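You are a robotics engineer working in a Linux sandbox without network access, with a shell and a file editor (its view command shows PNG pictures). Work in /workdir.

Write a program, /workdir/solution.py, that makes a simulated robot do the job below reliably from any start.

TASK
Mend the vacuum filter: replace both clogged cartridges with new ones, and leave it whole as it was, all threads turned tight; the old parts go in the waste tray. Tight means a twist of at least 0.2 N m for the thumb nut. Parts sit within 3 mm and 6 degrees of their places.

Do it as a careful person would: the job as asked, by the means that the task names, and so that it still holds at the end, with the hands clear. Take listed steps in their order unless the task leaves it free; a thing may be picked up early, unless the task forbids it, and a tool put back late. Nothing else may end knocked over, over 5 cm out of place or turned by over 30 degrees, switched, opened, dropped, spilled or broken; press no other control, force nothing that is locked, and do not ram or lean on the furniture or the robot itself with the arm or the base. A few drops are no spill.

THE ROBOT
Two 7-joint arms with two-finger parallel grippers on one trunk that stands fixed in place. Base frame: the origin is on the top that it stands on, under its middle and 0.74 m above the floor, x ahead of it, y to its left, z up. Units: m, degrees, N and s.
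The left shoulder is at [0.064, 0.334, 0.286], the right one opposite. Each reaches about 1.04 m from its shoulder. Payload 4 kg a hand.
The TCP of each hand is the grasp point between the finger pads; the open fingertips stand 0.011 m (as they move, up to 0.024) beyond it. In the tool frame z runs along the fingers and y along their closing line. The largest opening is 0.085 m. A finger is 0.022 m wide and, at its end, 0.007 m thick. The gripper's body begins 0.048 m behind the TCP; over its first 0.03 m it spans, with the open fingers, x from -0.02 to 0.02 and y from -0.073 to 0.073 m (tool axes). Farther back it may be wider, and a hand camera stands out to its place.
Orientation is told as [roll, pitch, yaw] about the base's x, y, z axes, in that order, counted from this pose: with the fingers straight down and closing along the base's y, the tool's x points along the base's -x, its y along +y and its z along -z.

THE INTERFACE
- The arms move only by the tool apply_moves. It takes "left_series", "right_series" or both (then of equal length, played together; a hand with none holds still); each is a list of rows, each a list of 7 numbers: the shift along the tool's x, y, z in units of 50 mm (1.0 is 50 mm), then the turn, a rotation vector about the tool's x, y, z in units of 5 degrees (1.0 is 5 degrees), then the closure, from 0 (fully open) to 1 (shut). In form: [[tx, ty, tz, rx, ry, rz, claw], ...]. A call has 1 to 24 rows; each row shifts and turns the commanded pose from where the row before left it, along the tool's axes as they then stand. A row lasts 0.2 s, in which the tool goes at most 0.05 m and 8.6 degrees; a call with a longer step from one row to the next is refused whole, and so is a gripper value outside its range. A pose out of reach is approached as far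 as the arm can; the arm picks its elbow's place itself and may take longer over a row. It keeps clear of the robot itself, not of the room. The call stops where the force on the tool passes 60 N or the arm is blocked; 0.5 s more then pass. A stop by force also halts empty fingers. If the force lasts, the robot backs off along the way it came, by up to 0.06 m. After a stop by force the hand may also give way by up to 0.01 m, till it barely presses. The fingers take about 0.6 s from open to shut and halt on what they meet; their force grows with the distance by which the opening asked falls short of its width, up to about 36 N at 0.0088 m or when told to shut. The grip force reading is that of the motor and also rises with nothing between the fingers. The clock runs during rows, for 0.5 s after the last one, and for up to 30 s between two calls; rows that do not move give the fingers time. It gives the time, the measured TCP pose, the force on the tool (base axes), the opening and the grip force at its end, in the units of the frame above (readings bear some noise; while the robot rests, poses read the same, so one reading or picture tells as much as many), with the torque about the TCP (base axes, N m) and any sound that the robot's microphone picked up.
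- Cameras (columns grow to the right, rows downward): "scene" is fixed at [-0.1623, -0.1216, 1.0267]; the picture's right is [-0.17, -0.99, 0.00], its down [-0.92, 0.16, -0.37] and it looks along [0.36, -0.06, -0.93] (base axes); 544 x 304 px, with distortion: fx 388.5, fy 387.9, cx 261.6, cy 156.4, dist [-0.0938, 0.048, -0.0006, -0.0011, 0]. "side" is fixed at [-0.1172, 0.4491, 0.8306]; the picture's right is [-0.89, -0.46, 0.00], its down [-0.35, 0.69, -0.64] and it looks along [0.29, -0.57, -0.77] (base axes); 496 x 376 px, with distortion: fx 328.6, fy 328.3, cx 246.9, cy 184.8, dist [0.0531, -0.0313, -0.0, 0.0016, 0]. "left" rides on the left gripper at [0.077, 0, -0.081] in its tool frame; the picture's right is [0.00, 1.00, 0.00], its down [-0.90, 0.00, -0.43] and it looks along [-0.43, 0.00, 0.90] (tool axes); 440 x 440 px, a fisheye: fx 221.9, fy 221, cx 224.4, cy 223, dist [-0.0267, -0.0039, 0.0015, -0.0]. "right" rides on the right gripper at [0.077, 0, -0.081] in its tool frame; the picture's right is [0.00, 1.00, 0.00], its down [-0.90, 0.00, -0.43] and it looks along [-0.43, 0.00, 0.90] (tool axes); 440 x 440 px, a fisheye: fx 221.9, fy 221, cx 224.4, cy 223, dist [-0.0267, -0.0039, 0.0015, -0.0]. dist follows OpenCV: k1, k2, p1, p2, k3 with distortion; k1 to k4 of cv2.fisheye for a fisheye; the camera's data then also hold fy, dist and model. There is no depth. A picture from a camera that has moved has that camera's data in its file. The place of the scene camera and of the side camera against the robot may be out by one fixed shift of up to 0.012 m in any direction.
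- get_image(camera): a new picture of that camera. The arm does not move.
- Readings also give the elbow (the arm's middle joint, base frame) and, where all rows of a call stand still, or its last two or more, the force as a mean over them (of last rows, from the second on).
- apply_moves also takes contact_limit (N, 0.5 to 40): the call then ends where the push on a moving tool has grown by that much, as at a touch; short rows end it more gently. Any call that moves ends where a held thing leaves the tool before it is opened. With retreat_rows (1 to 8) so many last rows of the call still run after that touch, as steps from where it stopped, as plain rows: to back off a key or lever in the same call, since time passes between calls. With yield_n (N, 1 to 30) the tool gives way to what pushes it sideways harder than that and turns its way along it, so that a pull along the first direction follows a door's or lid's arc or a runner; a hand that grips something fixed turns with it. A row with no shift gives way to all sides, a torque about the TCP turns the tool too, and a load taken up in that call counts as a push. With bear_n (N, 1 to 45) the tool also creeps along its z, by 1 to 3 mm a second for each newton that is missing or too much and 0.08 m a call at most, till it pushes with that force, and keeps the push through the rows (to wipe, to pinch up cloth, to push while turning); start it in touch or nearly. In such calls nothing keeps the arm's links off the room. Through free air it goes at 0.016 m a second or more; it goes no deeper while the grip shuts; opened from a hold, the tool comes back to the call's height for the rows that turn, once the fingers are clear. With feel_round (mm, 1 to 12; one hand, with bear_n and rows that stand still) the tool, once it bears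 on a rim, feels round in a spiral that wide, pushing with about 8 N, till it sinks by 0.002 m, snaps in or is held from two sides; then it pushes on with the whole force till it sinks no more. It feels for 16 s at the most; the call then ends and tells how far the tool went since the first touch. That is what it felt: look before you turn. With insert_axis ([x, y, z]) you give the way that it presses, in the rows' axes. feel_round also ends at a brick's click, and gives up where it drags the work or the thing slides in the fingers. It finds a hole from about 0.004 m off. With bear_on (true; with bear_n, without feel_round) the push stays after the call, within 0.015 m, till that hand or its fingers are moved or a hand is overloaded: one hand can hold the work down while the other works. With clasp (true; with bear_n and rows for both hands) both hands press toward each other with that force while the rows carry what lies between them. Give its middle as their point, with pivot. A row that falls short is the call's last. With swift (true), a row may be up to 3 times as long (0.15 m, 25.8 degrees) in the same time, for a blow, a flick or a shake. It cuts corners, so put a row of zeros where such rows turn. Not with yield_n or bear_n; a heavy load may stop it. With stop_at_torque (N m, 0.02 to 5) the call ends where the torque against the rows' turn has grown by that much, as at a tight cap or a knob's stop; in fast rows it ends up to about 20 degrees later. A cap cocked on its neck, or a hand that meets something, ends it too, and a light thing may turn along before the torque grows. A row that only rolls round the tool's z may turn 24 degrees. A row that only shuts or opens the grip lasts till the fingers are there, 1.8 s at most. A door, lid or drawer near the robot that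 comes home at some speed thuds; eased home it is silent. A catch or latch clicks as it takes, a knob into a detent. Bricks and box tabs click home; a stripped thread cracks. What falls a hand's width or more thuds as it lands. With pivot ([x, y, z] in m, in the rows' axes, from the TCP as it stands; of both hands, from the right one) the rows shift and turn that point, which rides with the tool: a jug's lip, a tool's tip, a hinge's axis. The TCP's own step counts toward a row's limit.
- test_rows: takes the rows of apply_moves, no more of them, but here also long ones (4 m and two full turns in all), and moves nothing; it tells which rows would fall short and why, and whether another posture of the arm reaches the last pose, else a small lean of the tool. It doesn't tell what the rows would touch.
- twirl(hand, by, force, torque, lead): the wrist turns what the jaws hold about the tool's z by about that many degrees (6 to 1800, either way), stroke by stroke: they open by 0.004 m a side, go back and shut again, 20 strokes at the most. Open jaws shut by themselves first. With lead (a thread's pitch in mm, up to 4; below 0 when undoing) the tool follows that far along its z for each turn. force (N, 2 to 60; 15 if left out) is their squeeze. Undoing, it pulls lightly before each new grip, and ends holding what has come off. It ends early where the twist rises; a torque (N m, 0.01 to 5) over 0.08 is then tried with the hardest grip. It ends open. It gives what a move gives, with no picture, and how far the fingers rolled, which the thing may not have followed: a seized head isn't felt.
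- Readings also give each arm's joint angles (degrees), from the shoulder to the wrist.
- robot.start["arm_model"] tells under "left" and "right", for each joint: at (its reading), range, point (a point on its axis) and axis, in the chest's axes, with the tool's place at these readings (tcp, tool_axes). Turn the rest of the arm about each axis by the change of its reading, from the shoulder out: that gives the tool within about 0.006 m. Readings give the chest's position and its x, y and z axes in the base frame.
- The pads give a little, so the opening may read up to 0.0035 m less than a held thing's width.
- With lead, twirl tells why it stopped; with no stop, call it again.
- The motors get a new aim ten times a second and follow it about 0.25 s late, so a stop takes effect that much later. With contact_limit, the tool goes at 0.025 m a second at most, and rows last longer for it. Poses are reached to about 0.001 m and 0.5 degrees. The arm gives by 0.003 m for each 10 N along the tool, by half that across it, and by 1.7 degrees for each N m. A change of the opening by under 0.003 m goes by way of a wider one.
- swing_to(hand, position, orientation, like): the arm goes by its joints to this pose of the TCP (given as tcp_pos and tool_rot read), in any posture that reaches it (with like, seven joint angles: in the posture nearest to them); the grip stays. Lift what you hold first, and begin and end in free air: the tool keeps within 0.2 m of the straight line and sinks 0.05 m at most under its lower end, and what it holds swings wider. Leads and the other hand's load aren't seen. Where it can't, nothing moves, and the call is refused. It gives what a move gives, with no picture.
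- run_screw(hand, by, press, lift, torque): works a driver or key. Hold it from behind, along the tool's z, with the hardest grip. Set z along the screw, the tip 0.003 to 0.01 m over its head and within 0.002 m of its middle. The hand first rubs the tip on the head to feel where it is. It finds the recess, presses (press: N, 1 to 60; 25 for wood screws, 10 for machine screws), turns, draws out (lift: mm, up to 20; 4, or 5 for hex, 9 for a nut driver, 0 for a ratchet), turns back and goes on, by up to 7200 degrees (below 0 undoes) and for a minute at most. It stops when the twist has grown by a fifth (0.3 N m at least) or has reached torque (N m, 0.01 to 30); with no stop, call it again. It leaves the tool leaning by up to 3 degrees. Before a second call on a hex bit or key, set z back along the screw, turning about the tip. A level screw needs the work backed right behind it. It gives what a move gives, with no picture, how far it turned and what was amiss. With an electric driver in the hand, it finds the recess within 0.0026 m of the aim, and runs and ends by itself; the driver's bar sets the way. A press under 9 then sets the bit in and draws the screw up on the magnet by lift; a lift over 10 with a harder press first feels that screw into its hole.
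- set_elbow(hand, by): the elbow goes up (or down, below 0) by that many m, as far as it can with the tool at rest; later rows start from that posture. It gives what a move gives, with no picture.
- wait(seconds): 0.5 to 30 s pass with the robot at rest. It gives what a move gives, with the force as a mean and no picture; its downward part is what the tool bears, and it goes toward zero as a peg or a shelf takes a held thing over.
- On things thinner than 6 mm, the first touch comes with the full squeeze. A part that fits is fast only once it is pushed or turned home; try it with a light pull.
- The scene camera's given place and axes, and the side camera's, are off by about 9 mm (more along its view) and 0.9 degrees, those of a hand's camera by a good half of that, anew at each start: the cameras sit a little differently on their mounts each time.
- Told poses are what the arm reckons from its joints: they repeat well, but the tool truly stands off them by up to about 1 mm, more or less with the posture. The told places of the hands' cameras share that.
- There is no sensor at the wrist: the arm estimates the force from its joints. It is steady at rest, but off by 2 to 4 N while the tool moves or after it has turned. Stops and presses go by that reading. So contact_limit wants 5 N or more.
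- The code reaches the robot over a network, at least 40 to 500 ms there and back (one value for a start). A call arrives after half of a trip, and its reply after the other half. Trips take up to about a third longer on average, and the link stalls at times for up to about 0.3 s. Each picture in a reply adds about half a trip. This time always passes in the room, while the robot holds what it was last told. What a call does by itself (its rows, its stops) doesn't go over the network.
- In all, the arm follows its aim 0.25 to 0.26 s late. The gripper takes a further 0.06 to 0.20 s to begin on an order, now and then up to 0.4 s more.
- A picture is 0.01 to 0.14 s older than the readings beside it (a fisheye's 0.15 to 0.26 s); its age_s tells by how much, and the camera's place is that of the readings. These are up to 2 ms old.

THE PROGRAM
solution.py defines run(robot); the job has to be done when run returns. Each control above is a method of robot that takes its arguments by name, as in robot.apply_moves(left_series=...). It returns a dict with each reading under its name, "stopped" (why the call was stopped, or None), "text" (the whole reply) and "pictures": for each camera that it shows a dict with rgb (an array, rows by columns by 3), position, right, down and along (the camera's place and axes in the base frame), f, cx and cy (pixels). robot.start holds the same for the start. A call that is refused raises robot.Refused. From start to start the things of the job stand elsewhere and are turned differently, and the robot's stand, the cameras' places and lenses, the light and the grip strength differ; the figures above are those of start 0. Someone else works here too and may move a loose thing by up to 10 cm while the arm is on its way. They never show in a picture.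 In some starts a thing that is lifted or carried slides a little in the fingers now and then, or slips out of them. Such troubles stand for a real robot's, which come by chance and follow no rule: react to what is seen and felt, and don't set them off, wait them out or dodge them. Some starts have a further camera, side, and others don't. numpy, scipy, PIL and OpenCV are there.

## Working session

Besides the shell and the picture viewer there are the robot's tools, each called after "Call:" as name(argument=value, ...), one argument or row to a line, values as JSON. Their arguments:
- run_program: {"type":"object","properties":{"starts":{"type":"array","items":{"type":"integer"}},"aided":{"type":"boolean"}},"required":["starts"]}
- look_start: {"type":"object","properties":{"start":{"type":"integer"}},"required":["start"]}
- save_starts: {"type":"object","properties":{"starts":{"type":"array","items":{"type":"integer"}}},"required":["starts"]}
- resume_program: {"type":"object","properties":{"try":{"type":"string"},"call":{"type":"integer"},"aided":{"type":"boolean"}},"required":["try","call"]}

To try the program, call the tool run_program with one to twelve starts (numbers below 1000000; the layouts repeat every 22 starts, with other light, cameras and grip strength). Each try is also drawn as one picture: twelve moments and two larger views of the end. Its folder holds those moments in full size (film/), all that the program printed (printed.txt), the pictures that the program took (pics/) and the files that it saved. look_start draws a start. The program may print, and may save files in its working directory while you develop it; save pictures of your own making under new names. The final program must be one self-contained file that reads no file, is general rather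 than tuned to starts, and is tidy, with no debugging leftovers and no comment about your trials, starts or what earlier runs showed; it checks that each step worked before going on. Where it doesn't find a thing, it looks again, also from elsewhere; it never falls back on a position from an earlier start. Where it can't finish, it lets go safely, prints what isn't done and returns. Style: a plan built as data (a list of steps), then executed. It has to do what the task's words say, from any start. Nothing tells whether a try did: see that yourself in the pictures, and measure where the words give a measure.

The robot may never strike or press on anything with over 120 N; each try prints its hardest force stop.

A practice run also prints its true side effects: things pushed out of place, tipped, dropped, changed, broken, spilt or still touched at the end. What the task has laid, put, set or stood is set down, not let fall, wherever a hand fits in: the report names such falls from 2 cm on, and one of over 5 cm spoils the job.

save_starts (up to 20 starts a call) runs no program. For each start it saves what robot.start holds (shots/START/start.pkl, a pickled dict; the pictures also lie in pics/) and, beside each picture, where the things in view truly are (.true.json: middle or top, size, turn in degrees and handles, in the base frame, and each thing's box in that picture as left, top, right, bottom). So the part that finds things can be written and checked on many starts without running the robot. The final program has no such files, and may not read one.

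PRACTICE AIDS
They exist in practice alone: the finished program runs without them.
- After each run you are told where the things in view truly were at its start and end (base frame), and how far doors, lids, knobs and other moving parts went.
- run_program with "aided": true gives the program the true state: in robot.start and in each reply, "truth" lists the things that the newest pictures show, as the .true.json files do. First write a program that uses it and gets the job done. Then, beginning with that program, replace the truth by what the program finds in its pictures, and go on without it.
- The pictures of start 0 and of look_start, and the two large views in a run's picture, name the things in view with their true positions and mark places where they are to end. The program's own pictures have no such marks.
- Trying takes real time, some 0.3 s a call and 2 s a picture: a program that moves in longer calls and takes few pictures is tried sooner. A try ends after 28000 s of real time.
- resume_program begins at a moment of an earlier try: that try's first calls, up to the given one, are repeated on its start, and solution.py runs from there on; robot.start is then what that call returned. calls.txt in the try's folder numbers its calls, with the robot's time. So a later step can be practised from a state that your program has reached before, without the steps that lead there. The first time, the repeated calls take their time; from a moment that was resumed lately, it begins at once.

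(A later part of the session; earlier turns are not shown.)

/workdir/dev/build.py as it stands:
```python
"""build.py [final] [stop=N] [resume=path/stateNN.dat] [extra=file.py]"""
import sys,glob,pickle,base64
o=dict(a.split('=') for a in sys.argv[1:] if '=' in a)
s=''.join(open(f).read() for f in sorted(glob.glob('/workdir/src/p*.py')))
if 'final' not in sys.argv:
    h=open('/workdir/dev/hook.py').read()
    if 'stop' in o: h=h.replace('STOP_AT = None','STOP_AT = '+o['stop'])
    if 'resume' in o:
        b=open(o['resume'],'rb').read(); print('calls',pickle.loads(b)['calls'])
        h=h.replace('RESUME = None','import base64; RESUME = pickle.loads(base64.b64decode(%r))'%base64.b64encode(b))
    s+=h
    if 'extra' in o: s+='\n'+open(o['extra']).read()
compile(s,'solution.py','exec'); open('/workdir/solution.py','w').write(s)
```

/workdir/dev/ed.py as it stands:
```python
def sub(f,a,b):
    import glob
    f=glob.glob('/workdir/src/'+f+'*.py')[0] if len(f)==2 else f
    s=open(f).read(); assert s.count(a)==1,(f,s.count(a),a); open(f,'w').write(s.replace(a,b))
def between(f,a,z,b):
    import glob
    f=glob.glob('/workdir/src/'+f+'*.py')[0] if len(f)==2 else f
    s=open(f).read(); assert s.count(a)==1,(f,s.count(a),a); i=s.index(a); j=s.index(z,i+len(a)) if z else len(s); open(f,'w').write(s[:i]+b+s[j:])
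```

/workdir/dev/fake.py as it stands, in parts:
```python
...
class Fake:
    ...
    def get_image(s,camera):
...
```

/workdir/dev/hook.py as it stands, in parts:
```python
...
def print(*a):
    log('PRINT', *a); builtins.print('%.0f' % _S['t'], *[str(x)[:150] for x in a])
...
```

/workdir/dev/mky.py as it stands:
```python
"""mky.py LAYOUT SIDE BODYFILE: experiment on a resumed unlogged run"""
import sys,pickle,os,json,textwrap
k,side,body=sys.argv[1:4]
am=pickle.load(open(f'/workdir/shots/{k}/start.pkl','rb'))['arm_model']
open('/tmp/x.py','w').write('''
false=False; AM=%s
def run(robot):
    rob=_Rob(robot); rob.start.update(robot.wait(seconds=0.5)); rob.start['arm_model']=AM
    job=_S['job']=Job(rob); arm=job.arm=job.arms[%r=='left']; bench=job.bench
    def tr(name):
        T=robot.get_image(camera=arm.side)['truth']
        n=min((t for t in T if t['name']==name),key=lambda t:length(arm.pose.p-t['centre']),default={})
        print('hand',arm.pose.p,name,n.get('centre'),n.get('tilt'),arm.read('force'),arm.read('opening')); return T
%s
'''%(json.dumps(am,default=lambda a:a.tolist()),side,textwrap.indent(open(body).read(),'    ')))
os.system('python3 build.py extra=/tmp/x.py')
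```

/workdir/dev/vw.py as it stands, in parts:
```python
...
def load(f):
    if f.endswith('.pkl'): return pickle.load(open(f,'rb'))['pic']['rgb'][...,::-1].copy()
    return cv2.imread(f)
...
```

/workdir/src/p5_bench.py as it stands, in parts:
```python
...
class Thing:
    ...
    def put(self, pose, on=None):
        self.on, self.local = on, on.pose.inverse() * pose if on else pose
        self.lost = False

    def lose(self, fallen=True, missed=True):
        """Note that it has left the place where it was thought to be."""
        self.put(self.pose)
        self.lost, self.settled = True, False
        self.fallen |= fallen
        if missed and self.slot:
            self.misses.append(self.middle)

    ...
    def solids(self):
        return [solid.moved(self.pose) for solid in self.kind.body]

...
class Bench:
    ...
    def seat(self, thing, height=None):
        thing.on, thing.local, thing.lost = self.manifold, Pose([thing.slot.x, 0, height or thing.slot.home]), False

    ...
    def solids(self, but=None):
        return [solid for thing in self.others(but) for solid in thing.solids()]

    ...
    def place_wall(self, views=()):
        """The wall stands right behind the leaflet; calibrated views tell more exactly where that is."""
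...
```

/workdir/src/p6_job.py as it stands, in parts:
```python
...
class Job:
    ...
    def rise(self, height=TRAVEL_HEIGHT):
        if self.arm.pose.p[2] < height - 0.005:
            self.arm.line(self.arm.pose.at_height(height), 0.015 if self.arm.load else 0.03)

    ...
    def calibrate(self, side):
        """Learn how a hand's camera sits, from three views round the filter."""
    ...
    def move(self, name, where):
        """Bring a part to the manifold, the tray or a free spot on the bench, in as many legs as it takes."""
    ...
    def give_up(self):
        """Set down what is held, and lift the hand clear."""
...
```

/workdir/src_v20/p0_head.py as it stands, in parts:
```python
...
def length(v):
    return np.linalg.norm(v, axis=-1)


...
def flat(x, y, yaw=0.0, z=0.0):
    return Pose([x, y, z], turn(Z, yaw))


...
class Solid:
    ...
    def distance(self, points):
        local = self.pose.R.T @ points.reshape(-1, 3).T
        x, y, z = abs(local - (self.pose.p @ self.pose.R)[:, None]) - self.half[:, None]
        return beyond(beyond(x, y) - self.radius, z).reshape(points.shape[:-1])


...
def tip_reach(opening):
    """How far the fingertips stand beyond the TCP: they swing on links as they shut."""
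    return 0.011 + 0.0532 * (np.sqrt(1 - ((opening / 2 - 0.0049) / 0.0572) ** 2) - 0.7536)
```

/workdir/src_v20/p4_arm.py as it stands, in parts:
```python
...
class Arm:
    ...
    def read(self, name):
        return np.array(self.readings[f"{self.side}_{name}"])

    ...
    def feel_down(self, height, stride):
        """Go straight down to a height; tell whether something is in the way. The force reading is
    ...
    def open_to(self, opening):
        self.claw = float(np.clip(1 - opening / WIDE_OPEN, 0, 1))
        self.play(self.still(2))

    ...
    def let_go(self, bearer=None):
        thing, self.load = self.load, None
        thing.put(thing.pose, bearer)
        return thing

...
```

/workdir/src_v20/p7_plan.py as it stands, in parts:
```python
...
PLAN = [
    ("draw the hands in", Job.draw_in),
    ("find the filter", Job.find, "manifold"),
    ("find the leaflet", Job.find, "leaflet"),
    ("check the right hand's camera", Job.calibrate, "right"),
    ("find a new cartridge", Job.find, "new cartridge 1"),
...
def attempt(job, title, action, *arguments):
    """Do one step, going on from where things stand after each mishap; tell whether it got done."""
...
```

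```bash
cd /workdir/dev; cat > e.py <<'EOF'
from ed import *
between('p6','    def give_up(self):','','''    def give_up(self):
        """Set down what is held, in the last resort right under the hand, and lift the hand clear."""
        for last_resort in (False, False, True, True):
            try:
                if self.arm.load and last_resort:
                    self.arm.feel_down(0.0, 0.003)
                    self.arm.let_go()
                elif self.arm.load:
                    self.move(self.arm.load.name, "bench")
                self.arm.open_to(self.arm.read("opening") + 0.01)
                return self.rise(0.26)
            except Mishap as mishap:
                print(f"letting go: {mishap}")


''')
EOF
python3 e.py; python3 build.py final; head -20 lib.py; cat fake.py; (for c in "9 step=19" "15 step=10" "15 step=19"; do timeout 500 python3 drop.py $c; done > /tmp/c1.txt 2>&1 &) ; for c in "17 step=10" "20 step=10" "21 step=10"; do timeout 500 python3 drop.py $c; done; sleep 20; cat /tmp/c1.txt
```

```text
import sys,pickle,glob,os
sys.path.insert(0,'/workdir/dev'); sys.path.insert(0,'/workdir')
from vw import sheet,load
exec(''.join(open(f).read() for f in sorted(glob.glob('/workdir/src/p*.py'))))
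def tool_of(st,h): return Pose(st[h+'_tcp_pos'],Rotation.from_euler('xyz',st[h+'_tool_rot'],degrees=True).as_matrix()@FINGERS_DOWN)
def V(f,mount=None,h='right'):
    d=pickle.load(open(glob.glob('/workdir/runs/'+f+'.pkl')[0],'rb')); st=d['st']; h=d.get('h',h)
    v=View(d['pic'],tool_of(st,h),st[h+'_opening'],mount); v.st=st; v.d=d; return v
def overlay(v,items=(),sc=2,reach=2,mask=True):
    im=cv2.resize(v.picture['rgb'][...,::-1],None,fx=sc,fy=sc,interpolation=cv2.INTER_CUBIC)
    if mask:
        m=cv2.resize(v.clear,None,fx=sc,fy=sc,interpolation=0).astype(np.uint8)
        cv2.drawContours(im,cv2.findContours(m,cv2.RETR_LIST,1)[0],-1,(255,128,0),1)
    for model,pose in items:
        P,px,n,c,_=v.edges(model,pose,reach)
        for q,f,cc in zip(v.project(pose(P)),px,c):
            ok=cc>0.08 and length(q-f)<1.0
            cv2.circle(im,tuple(np.round(((q+.5)*sc-.5)*8).astype(int).tolist()),8,(0,255,0) if ok else (255,0,0),-1,cv2.LINE_AA,3)
    return im[::-1,::-1]
def ps(p): return '(%.4f %.4f %.4f yaw %.2f tilt %.1f)'%(*p.p,p.yaw,p.tilt)
"""A crude kinematic stand-in for the robot, to test the program's logic offline."""
import os,sys,time,traceback; os.environ['OMP_NUM_THREADS']='1'; os.environ['OPENBLAS_NUM_THREADS']='1'
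from lib import *
import lib
cv2.setNumThreads(1)
os.chdir('/workdir'); from tab import truth
COL={'dark':(60,12,8),'light':(250,190,100),'red':(220,20,45),None:(170,70,20)}
class Fake:
    class Refused(Exception): pass
    def __init__(s,n,seed=0,moves=0,slips=0):
        s.rng=np.random.default_rng(seed*100+n); s.start=pickle.load(open(f'shots/{n}/start.pkl','rb')); T=truth(n)
        s.K={h:Linkage(s.start['arm_model'][h],np.array(s.start['chest position'])) for h in ('left','right')}
        s.tool={h:tool_of(s.start,h) for h in s.K}; s.open={h:.085 for h in s.K}; s.held={h:None for h in s.K}
        s.mount={h:s.rng.normal(0,1,6)*[.003,.003,.005,.25,.25,.2] for h in s.K}
        s.B=Bench(POST[:3]+[k.column() for k in s.K.values()]); B=s.B; i=1; s.t=0; s.pics=0; s.hits=[]; s.moves=moves; s.slips=slips; s.tz=0
        for t in T:
            t.setdefault('centre',t.get('top'))
            nm={'filter manifold':'manifold','waste tray':'tray','leaflet':'leaflet','new cartridge':f'new cartridge {i}'}.get(t['name'])
            if nm: B.things[nm].put(flat(*t['centre'][:2],t['yaw'])); i+=nm[0]=='n'
        s.thread={'nut 1':2100,'nut 2':2100}; s.last=None
    def rep(s,stopped=None,**k):
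        r={'t':s.t,'stopped':stopped,'text':'',**k}
        for h,K in s.K.items():
            t=s.tool[h]; e,w,_=K.posture(t.p,t.R); th=bearing(w-K.foot); o=tool_axes(th)[:,0]
            a=[np.degrees(np.arctan2(v@o,v[2])) for v in (e-K.shoulder,w-e,t.R[:,2])]
            j=[th*np.sign(K.axes[0,2]),a[0],0,a[1]-a[0],0,(a[2]-a[1])%360,wrap(heading_and_lean(t.R)[0]-th)*K.roll_sign]
            r.update({h+'_tcp_pos':t.p.tolist(),h+'_tool_rot':Rotation.from_matrix(t.R@FINGERS_DOWN).as_euler('xyz',degrees=True).tolist(),h+'_opening':s.open[h],h+'_joint angles':j,h+'_elbow':e.tolist(),h+'_ft_torque':[0,0,s.tz],h+'_force':[0,0,0],h+'_grasp_force':0})
        return r
    def wait(s,seconds): s.t+=seconds; return s.rep()
    def swing_to(s,hand,position,orientation,like):
        g=Pose(position,Rotation.from_euler('xyz',orientation,degrees=True).as_matrix()@FINGERS_DOWN); t=s.tool[hand]; K=s.K[hand]; q0=K.angles(t); t0=s.t; M=s.start['arm_model'][hand]; P=[]
        if abs(like[6]-q0[6])>170 or abs(like[6])>172: s.hits.append('roll jump')
        for q in np.linspace(q0,like,8)[1:-1]:
            m=Pose()
            for pt,ax,ch in zip(K.points,K.axes,q-K.at): m=m*Pose(pt,turn(ax,ch))*Pose(-pt)
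            P.append(m*Pose(np.array(M['tcp'])+s.start['chest position'],Rotation.from_matrix(M['tool_axes']).as_matrix()))
        P=[t,*P,g]; r=s.apply_moves(**{hand+'_series':rows_along(np.array([x.p for x in P]),np.array([x.R for x in P]),1. if s.held[hand] else 1-s.open[hand]/.085,.04)[:24]})
        s.t=t0+1+abs(like-q0).max()/19; return r
    def support(s,th):
        B=s.B; q=B.manifold.pose.inverse()*th.pose
        if abs(q.p[0])<.12 and abs(q.p[1])<.05:
            th.slot=th.slot._replace(x=abs(th.slot.x)*np.sign(q.p[0]))
            err=length(q.p[:2]-[th.slot.x,0])+(0 if th.round else abs(np.radians(wrap(q.yaw,180)))*.094)
            return ((th.slot.home if th.kind is not NUT else .116),B.manifold) if err<.0025 else (th.slot.entry,None)
        q=B.tray.pose.inverse()*th.pose
        return (.004,B.tray) if abs(q.p[0])<.07 and abs(q.p[1])<.05 else (0,None)
    def place_near(s,th,P,lo,hi,room=.012):
        old=th.pose; B=s.B
        for _ in range(200):
            th.put(P.shifted(turn(Z,s.rng.uniform(0,360))@X*s.rng.uniform(lo,hi)))
            pts=np.vstack([np.linspace(x.points(),x.pose.p,6).reshape(-1,3) for x in th.solids()])
            oth=[x for o in B.others(th) if o.on is not th for x in o.solids()]+B.stand
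            if min(x.distance(pts).min() for x in oth)>room and pts[:,0].min()>-.09 and pts[:,0].max()<B.leaflet.pose.p[0]+.1: return True
        th.put(old); return False
    def disturb(s,h):
        B=s.B
        if s.rng.random()<s.moves:
            c=[t for t in B.others() if not t.on and t is not B.leaflet and all(not v or v[0] is not t for v in s.held.values()) and .1<length(t.middle-s.tool[h].p)<.3]
            if c and s.tool[h].p[2]>.195:
                th=c[s.rng.integers(len(c))]; p=th.pose.p
                if s.place_near(th,th.pose,.02,.1): print('   [moved',th.name,(th.pose.p-p).round(3),']')
        if not s.held[h] and s.tool[h].p[2]>.17:
            for th in B.others():
                if not th.on and th not in (B.leaflet,B.manifold) and length((th.middle-s.tool[h].p)[:2])<.03 and s.rng.random()<s.aimed:
                    if s.place_near(th,th.pose,.05,.1): print('   [moved',th.name,'to',th.pose.p.round(3),']')
        if s.held[h] and s.rng.random()<s.slips and s.tool[h].p[2]>.16:
            th,g=s.held[h]
            if s.rng.random()<s.slide: s.held[h]=(th,g.nudged(np.r_[s.rng.normal(0,.002),0,s.rng.uniform(.002,.005),0,s.rng.normal(0,4),0])); print('   [slid',th.name,']')
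            else:
                P=flat(*th.middle[:2],s.rng.uniform(0,360)); tip=s.rng.choice([0,90,90,180]+[58]*(th.kind is NUT)) if th.round and s.tips else 0
                th.put(P*Pose(R=turn(Y,tip))); P=th.pose.shifted(-th.levels()[0]*Z)
                if not (s.place_near(th,P,0,.14,.001) or s.place_near(th,P,0,.3,.001)): return
                s.held[h]=None; s.open[h]=0; print('   [dropped',th.name,th.middle.round(3),tip,']'); return True
    tips=False; aimed=0; slide=.5
    def apply_moves(s,left_series=None,right_series=None,contact_limit=None,**k):
        h='left' if left_series else 'right'; rows=left_series or right_series; B=s.B; assert 0<len(rows)<=24
        s.t+=.5+.2*len(rows)
        for r in rows:
            r=np.array(r); assert length(r[:3])<=1.0001 and length(r[3:6])*5<=(8.6 if r[3:5].any() else 24),r
            s.tool[h]=s.tool[h]*Pose(r[:3]*.05,turn(r[3:6],5)); t=s.tool[h]; want=.085*(1-r[6])
            if s.held[h] and want>s.open[h]:
                th=s.held[h][0]; s.held[h]=None; z,on=s.support(th); fall=th.levels()[0]-z
                if fall>.003: s.hits.append(f'fall {th.name} {fall:.3f}')
                P=th.pose
                P=min(th.twins(P),key=lambda x:x.tilt)
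                if P.tilt<20: P=flat(*P.p[:2],P.yaw,z)
                th.put(P,on)
                if on is B.manifold: B.seat(th)
            if not s.held[h]:
                was=s.open[h]; s.open[h]=want; s.tz=0
                for th in B.others():
                    q=t.inverse()(th.middle); w=th.height if th.round and abs(th.axis@t.R[:,1])>.7 else th.width
                    if th.slot and want<w<=was+1e-6 and abs(q[0])<.02 and abs(q[1])<was/2 and -.02<q[2]<.028:
                        s.open[h]=w
                        if th.on is B.manifold and s.thread.get(th.name,0)>0: s.thread[th.name]+=r[5]*5; s.tz=np.clip((s.thread[th.name]-2100)/120,0,.5); continue
                        g=t.inverse()*th.pose; g.p[1]-=q[1]; s.held[h]=(th,g); break
            if s.disturb(h): return s.rep('the held thing left the tool')
            but=None
            if s.held[h]:
                but,g=s.held[h]; but.put(t*g); z,_=s.support(but); d=z-but.levels()[0]
                if d>1e-4 and (r[:3]@t.R[2])<0:
                    s.tool[h]=t.shifted(d*Z); but.put(s.tool[h]*g)
                    if contact_limit: return s.rep('force changed')
                    if d>.002: s.hits.append(f'ram {but.name} {d:.3f}')
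            elif s.open[h]<.001 and contact_limit:
                for o in B.others():
                    d=o.levels()[1]-(t.p[2]-tip_reach(0))
                    if o.slot and length((o.middle-t.p)[:2])<.02 and d>0: s.tool[h]=t.shifted(d*Z); return s.rep('force changed')
            elif s.open[h]<.001:
                for o in B.others():
                    if o.slot and o.on is not B.manifold and length((o.middle-t.p)[:2])<.03 and 'bear_n' in k: o.put(o.pose.shifted(t.R@r[:3]*[.042,.042,0]),o.on)
            b=hand_balls(s.open[h])
            for o in B.others(but):
                if gap(o.solids(),t(b[:,:3]),b[:,3])<(-.008 if o.kind is NUT else -.005): s.hits.append(f'hand-{o.name}@'+'/'.join(x.name for x in traceback.extract_stack()[-7:-2] if x.name not in ('call','play','move','attempt')))
            if s.K[h].posture(t.p,t.R)[2]<-12 and s.t>30: s.hits.append('reach')
        return s.rep()
    def twirl(s,hand,by,lead,force=15,torque=None):
        t=s.tool[hand]; s.t+=14; n=[x for x in s.B.others() if x.kind is NUT and length(t.inverse()(x.middle)[:2])<.004]
        if not n: s.hits.append('twirl air'); s.open[hand]=.04; return s.rep('nothing held',**{'fingers rolled':0})
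        n=n[0]; by=np.clip(by,-1030,1030)
        if s.held[hand]: s.held[hand]=None; s.B.seat(n)
        was=s.thread[n.name]; s.thread[n.name]=now=np.clip(was+by,0,max(was,2100)); s.open[hand]=.0408
        n.local=n.local.at_height(.116-now/2100*.006); s.tool[hand]=t.shifted((was-now)/360e3*Z)
        if now==0: n.local=n.local.at_height(.12); s.tool[hand]=s.tool[hand].shifted(.005*Z); s.open[hand]=.027; s.held[hand]=(n,s.tool[hand].inverse()*n.pose)
        return s.rep('it has come off its thread' if now==0 else 'twist rose' if now>=2100 else None,**{'fingers rolled':now-was})
    def get_image(s,camera):
        h=camera; t=s.tool[h]; p0=s.start['pictures'][h]; d=t*tool_of(s.start,h).inverse(); s.pics+=1; s.t+=.5
        pic=dict(p0); pic.update(position=d(p0['position']),**{k:d.R@p0[k] for k in ('right','down','along')})
        v=View(pic,t,s.open[h],s.mount[h]); im=np.zeros((1320,1320,3),np.uint8); im[:]=(195,90,22); items=[]
        for th in s.B.others():
            for pc in th.kind.outline: P=th.pose(pc.points); items.append((P[:,2].mean()-.02*length(P.mean(0)-v.eye)-(.03 if th is s.B.tray else 0),P,pc.shade))
        items+=[(.1,np.minimum(x.points(),[9,9,v.eye[2]-.01]),'dark' if i<3 else None) for i,x in enumerate(s.B.stand)]+[(9,t(P),'dark') for P in gripper_pieces(s.open[h])]
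        for _,P,sh in sorted(items,key=lambda x:x[0]):
            o=[((v.project(along(hull_from(v.eye,P),.001)[0])*3+1)*16).round().astype(np.int32)]
            if sh=='line': cv2.polylines(im,o,True,(120,45,12),5,8,4)
            else: cv2.fillPoly(im,o,COL[sh],8,4)
        pic['rgb']=np.clip(cv2.resize(im,(440,440),interpolation=cv2.INTER_AREA)+s.rng.normal(0,2,(440,440,3)),0,255).astype(np.uint8); s.last=pic
        return {'t':s.t,'pictures':{h:pic},'text':'','stopped':None}
def topdown(f):
    im=np.full((330,520,3),255,np.uint8); B=f.B
    for th,x in [(None,x) for x in B.stand]+[(th,x) for th in B.others() for x in th.solids()]:
        P=x.points(); c=(0,0,0) if not th else (0,0,255) if th.kind is YOKE else (255,0,0) if th.kind is BOWL else (0,160,0) if th.kind is FRESH else (120,120,120)
        cv2.polylines(im,[cv2.convexHull(np.c_[260-P[:,1]*500,270-P[:,0]*500].round().astype(np.int32))],True,c,1)
    return im
DBG=[None]
def trace():
    def where(th):
        t=min((o for o in DBG[0].B.things.values() if o.kind is th.kind),key=lambda o:length(o.middle-th.middle))
        return f"{th.name} {th.middle.round(3)} tilt {th.pose.tilt:.0f} | true {t.middle.round(3)} {t.pose.tilt:.0f} ax {angle_between(t.pose.R[:,2],th.pose.R[:,2]):.0f}"
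    def wrapm(cls,name,post):
        f=getattr(cls,name)
        def g(s,*a,**k):
            r=f(s,*a,**k)
            if DBG[0] and post(s,a,r): print('      ',name,post(s,a,r))
            return r
        setattr(cls,name,g)
    wrapm(Bench,'detect',lambda s,a,r:f"{r} {a[2:]} {where(a[1])}")
    wrapm(Bench,'measure',lambda s,a,r:f"{a[1].name} {r.match:.2f} {r.seen:.2f}" if sys._getframe(2).f_code.co_name=='sight' else None)
    wrapm(Arm,'take_up',lambda s,a,r:f"{s.side} {np.round(heading_and_lean(s.pose.R))} {where(a[0])}")
    wrapm(Arm,'let_go',lambda s,a,r:f"{s.side} {np.round(heading_and_lean(s.pose.R))} {where(r)}")
if __name__=='__main__':
    trace()
    opts=dict(a.split('=') for a in sys.argv[1:] if '=' in a); Fake.aimed=float(opts.get('aimed',0)); Fake.tips=int(opts.get('tips',0)); lib.TRIES=int(opts.get('tries',2))
    for n in [int(a) for a in sys.argv[1:] if '=' not in a]:
        f=Fake(n,int(opts.get('seed',0)),float(opts.get('moves',0)),float(opts.get('slips',0))); t0=time.time(); job=Job(f); out=''; ok=True
        for i,step in enumerate(PLAN):
            DBG[0]=f if i==int(opts.get('dbg',-1)) else None
            t1=time.time(); p=f.pics; ok=attempt(job,*step); out+=f"{job.arm.side[0]}{f.pics-p} "
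            if 'v' in opts: print(step[0],job.arm.side,f.pics-p,'%.1fs'%(time.time()-t1),np.round(heading_and_lean(job.arm.pose.R)))
            if i==14 or not ok: cv2.imwrite(f'v/top{n}.png',topdown(f))
            if not ok: cv2.imwrite(f'v/last{n}.png',f.last['rgb'][...,::-1]); break
        good=all((t.on is f.B.tray if t.kind is CLOGGED else t.on is f.B.manifold) for t in f.B.things.values() if t.slot)
        print(n,'OK' if ok and good else 'FAIL',out,'sim %.0f cpu %.0f'%(f.t,time.time()-t0),sorted(set(f.hits)),flush=True)
17 10 FAIL takes 1 cpu 161    [dropped yoke [0.076 0.025 0.006] 0 ]; yoke slipped out of the fingers; 11x no hand could get at yoke ['hand-yoke@make_way/draw_out/feel_down/line']
20 10 FAIL takes 2 cpu 85    [dropped yoke [0.19  0.151 0.006] 0 ]; yoke slipped out of the fingers; 11x no hand could get at yoke 
21 10 FAIL takes 3 cpu 131    [dropped yoke [ 0.086 -0.014  0.006] 0 ]; yoke slipped out of the fingers; the fingers did not find yoke; 10x no hand could get at yoke ['hand-yoke@make_way/draw_out/feel_down/line']
9 19 FAIL takes 1 cpu 135    [dropped yoke [0.112 0.109 0.006] 0 ]; yoke slipped out of the fingers; 11x no hand could get at yoke ['hand-yoke@make_way/draw_out/feel_down/line']
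15 10 FAIL takes 1 cpu 159    [dropped yoke [0.056 0.019 0.006] 0 ]; yoke slipped out of the fingers; the fingers did not find yoke; 10x no hand could get at yoke ['hand-yoke@make_way/draw_out/feel_down/line']
```

```bash
cd /workdir/dev; pkill -f drop.py; cat > e.py <<'EOF'
from ed import *
sub('fake.py',"if o.slot and length((o.middle-t.p)[:2])<.02 and d>0:","if o.slot and near(o,t,.02) and d>0:")
sub('fake.py',"o.on is not B.manifold and length((o.middle-t.p)[:2])<.03 and 'bear_n' in k","o.on is not B.manifold and near(o,t,.03) and 'bear_n' in k")
sub('fake.py',"class Fake:","def near(o,t,r): return length((o.middle-t.p)[:2])<r or (not o.round and o.solids()[0].distance(t(tip_reach(0)*Z))<.012)\nclass Fake:")
EOF
python3 e.py; tail -18 ../src/p6_job.py; (for c in "9 step=19" "15 step=10" "15 step=19"; do timeout 500 python3 drop.py $c; done > /tmp/c1.txt 2>&1 ) & for c in "17 step=10" "20 step=10" "21 step=10"; do timeout 500 python3 drop.py $c; done; wait; cat /tmp/c1.txt
```

```text
                if found.seen > 0.5 and length(found.pose.p - thing.pose.p) > 0.003:
                    raise Mishap(f"{thing.name} is off its place")

    def give_up(self):
        """Set down what is held, in the last resort right under the hand, and lift the hand clear."""
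        for last_resort in (False, False, True, True):
            try:
                if self.arm.load and last_resort:
                    self.arm.feel_down(0.0, 0.003)
                    self.arm.let_go()
                elif self.arm.load:
                    self.move(self.arm.load.name, "bench")
                self.arm.open_to(self.arm.read("opening") + 0.01)
                return self.rise(0.26)
            except Mishap as mishap:
                print(f"letting go: {mishap}")


17 10 OK takes 2 cpu 13    [dropped yoke [0.076 0.025 0.006] 0 ]; yoke slipped out of the fingers; no hand could get at yoke 
20 10 OK takes 3 cpu 12    [dropped yoke [0.19  0.151 0.006] 0 ]; yoke slipped out of the fingers; 2x no hand could get at yoke 
21 10 OK takes 4 cpu 16    [dropped yoke [ 0.086 -0.014  0.006] 0 ]; yoke slipped out of the fingers; the fingers did not find yoke; 3x no hand could get at yoke 
9 19 OK takes 2 cpu 26    [dropped yoke [0.112 0.109 0.006] 0 ]; yoke slipped out of the fingers; 2x no hand could get at yoke 
15 10 OK takes 2 cpu 21    [dropped yoke [0.056 0.019 0.006] 0 ]; yoke slipped out of the fingers; the fingers did not find yoke; 2x no hand could get at yoke 
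15 19 OK takes 3 cpu 12    [dropped yoke [0.094 0.066 0.006] 0 ]; yoke slipped out of the fingers; no hand could get at yoke 
```

```bash
cd /workdir/dev; cat > /tmp/b.py <<'EOF'
B=bench; T=B.things
B.manifold.put(flat(0.170,-0.023,-92)); B.leaflet.put(flat(0.355,-0.048,-90)); B.tray.put(flat(0.314,0.303,-100))
for t in robot.get_image(camera='scene')['truth']:
    nm={'filter manifold':'manifold','waste tray':'tray','leaflet':'leaflet'}.get(t['name'])
    if nm: T[nm].put(flat(*t.get('centre',t.get('top'))[:2],t['yaw']))
B.place_wall()
T['nut 1'].put(flat(0.214,-0.318,0)); T['nut 2'].put(flat(0.131,0.161,0))
T['old cartridge 1'].put(flat(0.32,0.34,0,0.004),B.tray); T['old cartridge 2'].put(flat(0.306,0.263,0,0.004),B.tray)
for n in ('new cartridge 1','new cartridge 2'): B.seat(T[n])
for t in T.values(): t.settled=True
T['yoke'].lose()
job.calibrate('right'); job.calibrate('left')
for step in PLAN[19:20]:
    print(attempt(job,*step))
EOF
python3 mky.py $((230%22)) right /tmp/b.py
```

```text
(no output)
```

Call:
resume_program(
  try="038_start230",
  call=657,
  aided=true,
)

```text
start 230: the program ran to its end; ended at 1582 s after 179 calls; force stops 0; side effects: none; picture: runs/041_start230/film.png
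truly, at the start (base frame, m): filter manifold middle [0.169, -0.023, 0.058], turned -92.0 degrees; new cartridge middle [0.019, -0.214, 0.028], turned -77.0 degrees; filter bowl middle [0.171, 0.019, 0.064], turned -92.0 degrees; new cartridge middle [-0.005, -0.139, 0.028], turned -84.0 degrees; filter bowl middle [0.167, -0.065, 0.064], turned -92.0 degrees; filter yoke middle [0.169, -0.023, 0.104], turned -92.0 degrees; thumb nut middle [0.173, 0.07, 0.119], turned -92.0 degrees; thumb nut middle [0.166, -0.117, 0.119], turned -92.0 degrees; clogged cartridge middle [0.171, 0.019, 0.063], turned -92.0 degrees; clogged cartridge middle [0.167, -0.065, 0.063], turned -92.0 degrees; waste tray top [0.314, 0.303, 0.004], turned -100.0 degrees; leaflet middle [0.355, -0.048, 0.133], turned -96.0 degrees; waste tray middle [0.314, 0.303, 0.015], turned -100.0 degrees
truly, at the end (base frame, m): filter manifold middle [0.168, -0.024, 0.058], turned -94.0 degrees; new cartridge middle [0.171, 0.018, 0.063], turned -121.0 degrees; filter bowl middle [0.17, 0.018, 0.064], turned 150.0 degrees; new cartridge middle [0.166, -0.065, 0.063], turned -42.0 degrees; filter bowl middle [0.165, -0.065, 0.064], turned -48.0 degrees; filter yoke middle [0.168, -0.023, 0.104], turned -94.0 degrees; thumb nut middle [0.195, 0.32, 0.009], turned -145.0 degrees; thumb nut middle [0.214, -0.318, 0.009], turned -164.0 degrees; clogged cartridge middle [0.32, 0.34, 0.032], turned -135.0 degrees; clogged cartridge middle [0.306, 0.263, 0.032], turned 36.0 degrees; waste tray top [0.314, 0.303, 0.004], turned -100.0 degrees; leaflet middle [0.355, -0.048, 0.133], turned -96.0 degrees; waste tray middle [0.314, 0.303, 0.015], turned -100.0 degrees
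truly, parts that move: door lever turns from 0 (shut) to 40 (open) degrees: -0 at the start, -0 to -0 on the way, -0 at the end; brown mailer left inner wall turns from 90 (shut) to 0 (open) degrees: 0 at the start, 0 to 0 on the way, 0 at the end; brown mailer left wall top turns from 90 (shut) to 0 (open) degrees: -0 at the start, -0 to -0 on the way, -0 at the end
1366 put the yoke back: no hand could get at yoke
1419 put the yoke back: no hand could get at yoke
1459 put the yoke back: no hand could get at yoke
1582 True
```

```bash
cd /workdir; python3 dev/build.py final; cp -r src src_v21; cp solution.py final_v4.py; python3 -m py_compile solution.py; awk 'length>140' solution.py | wc -l; grep -n "pickle\|open(" solution.py; tail -5 solution.py
```

```text
0
        if not attempt(job, *step):
            job.give_up()
            print("Not done: " + "; ".join(title for title, *_ in PLAN[n:]))
            return
    print("Not done: " + "; ".join(job.doubts) if job.doubts else "The filter is mended.")
```

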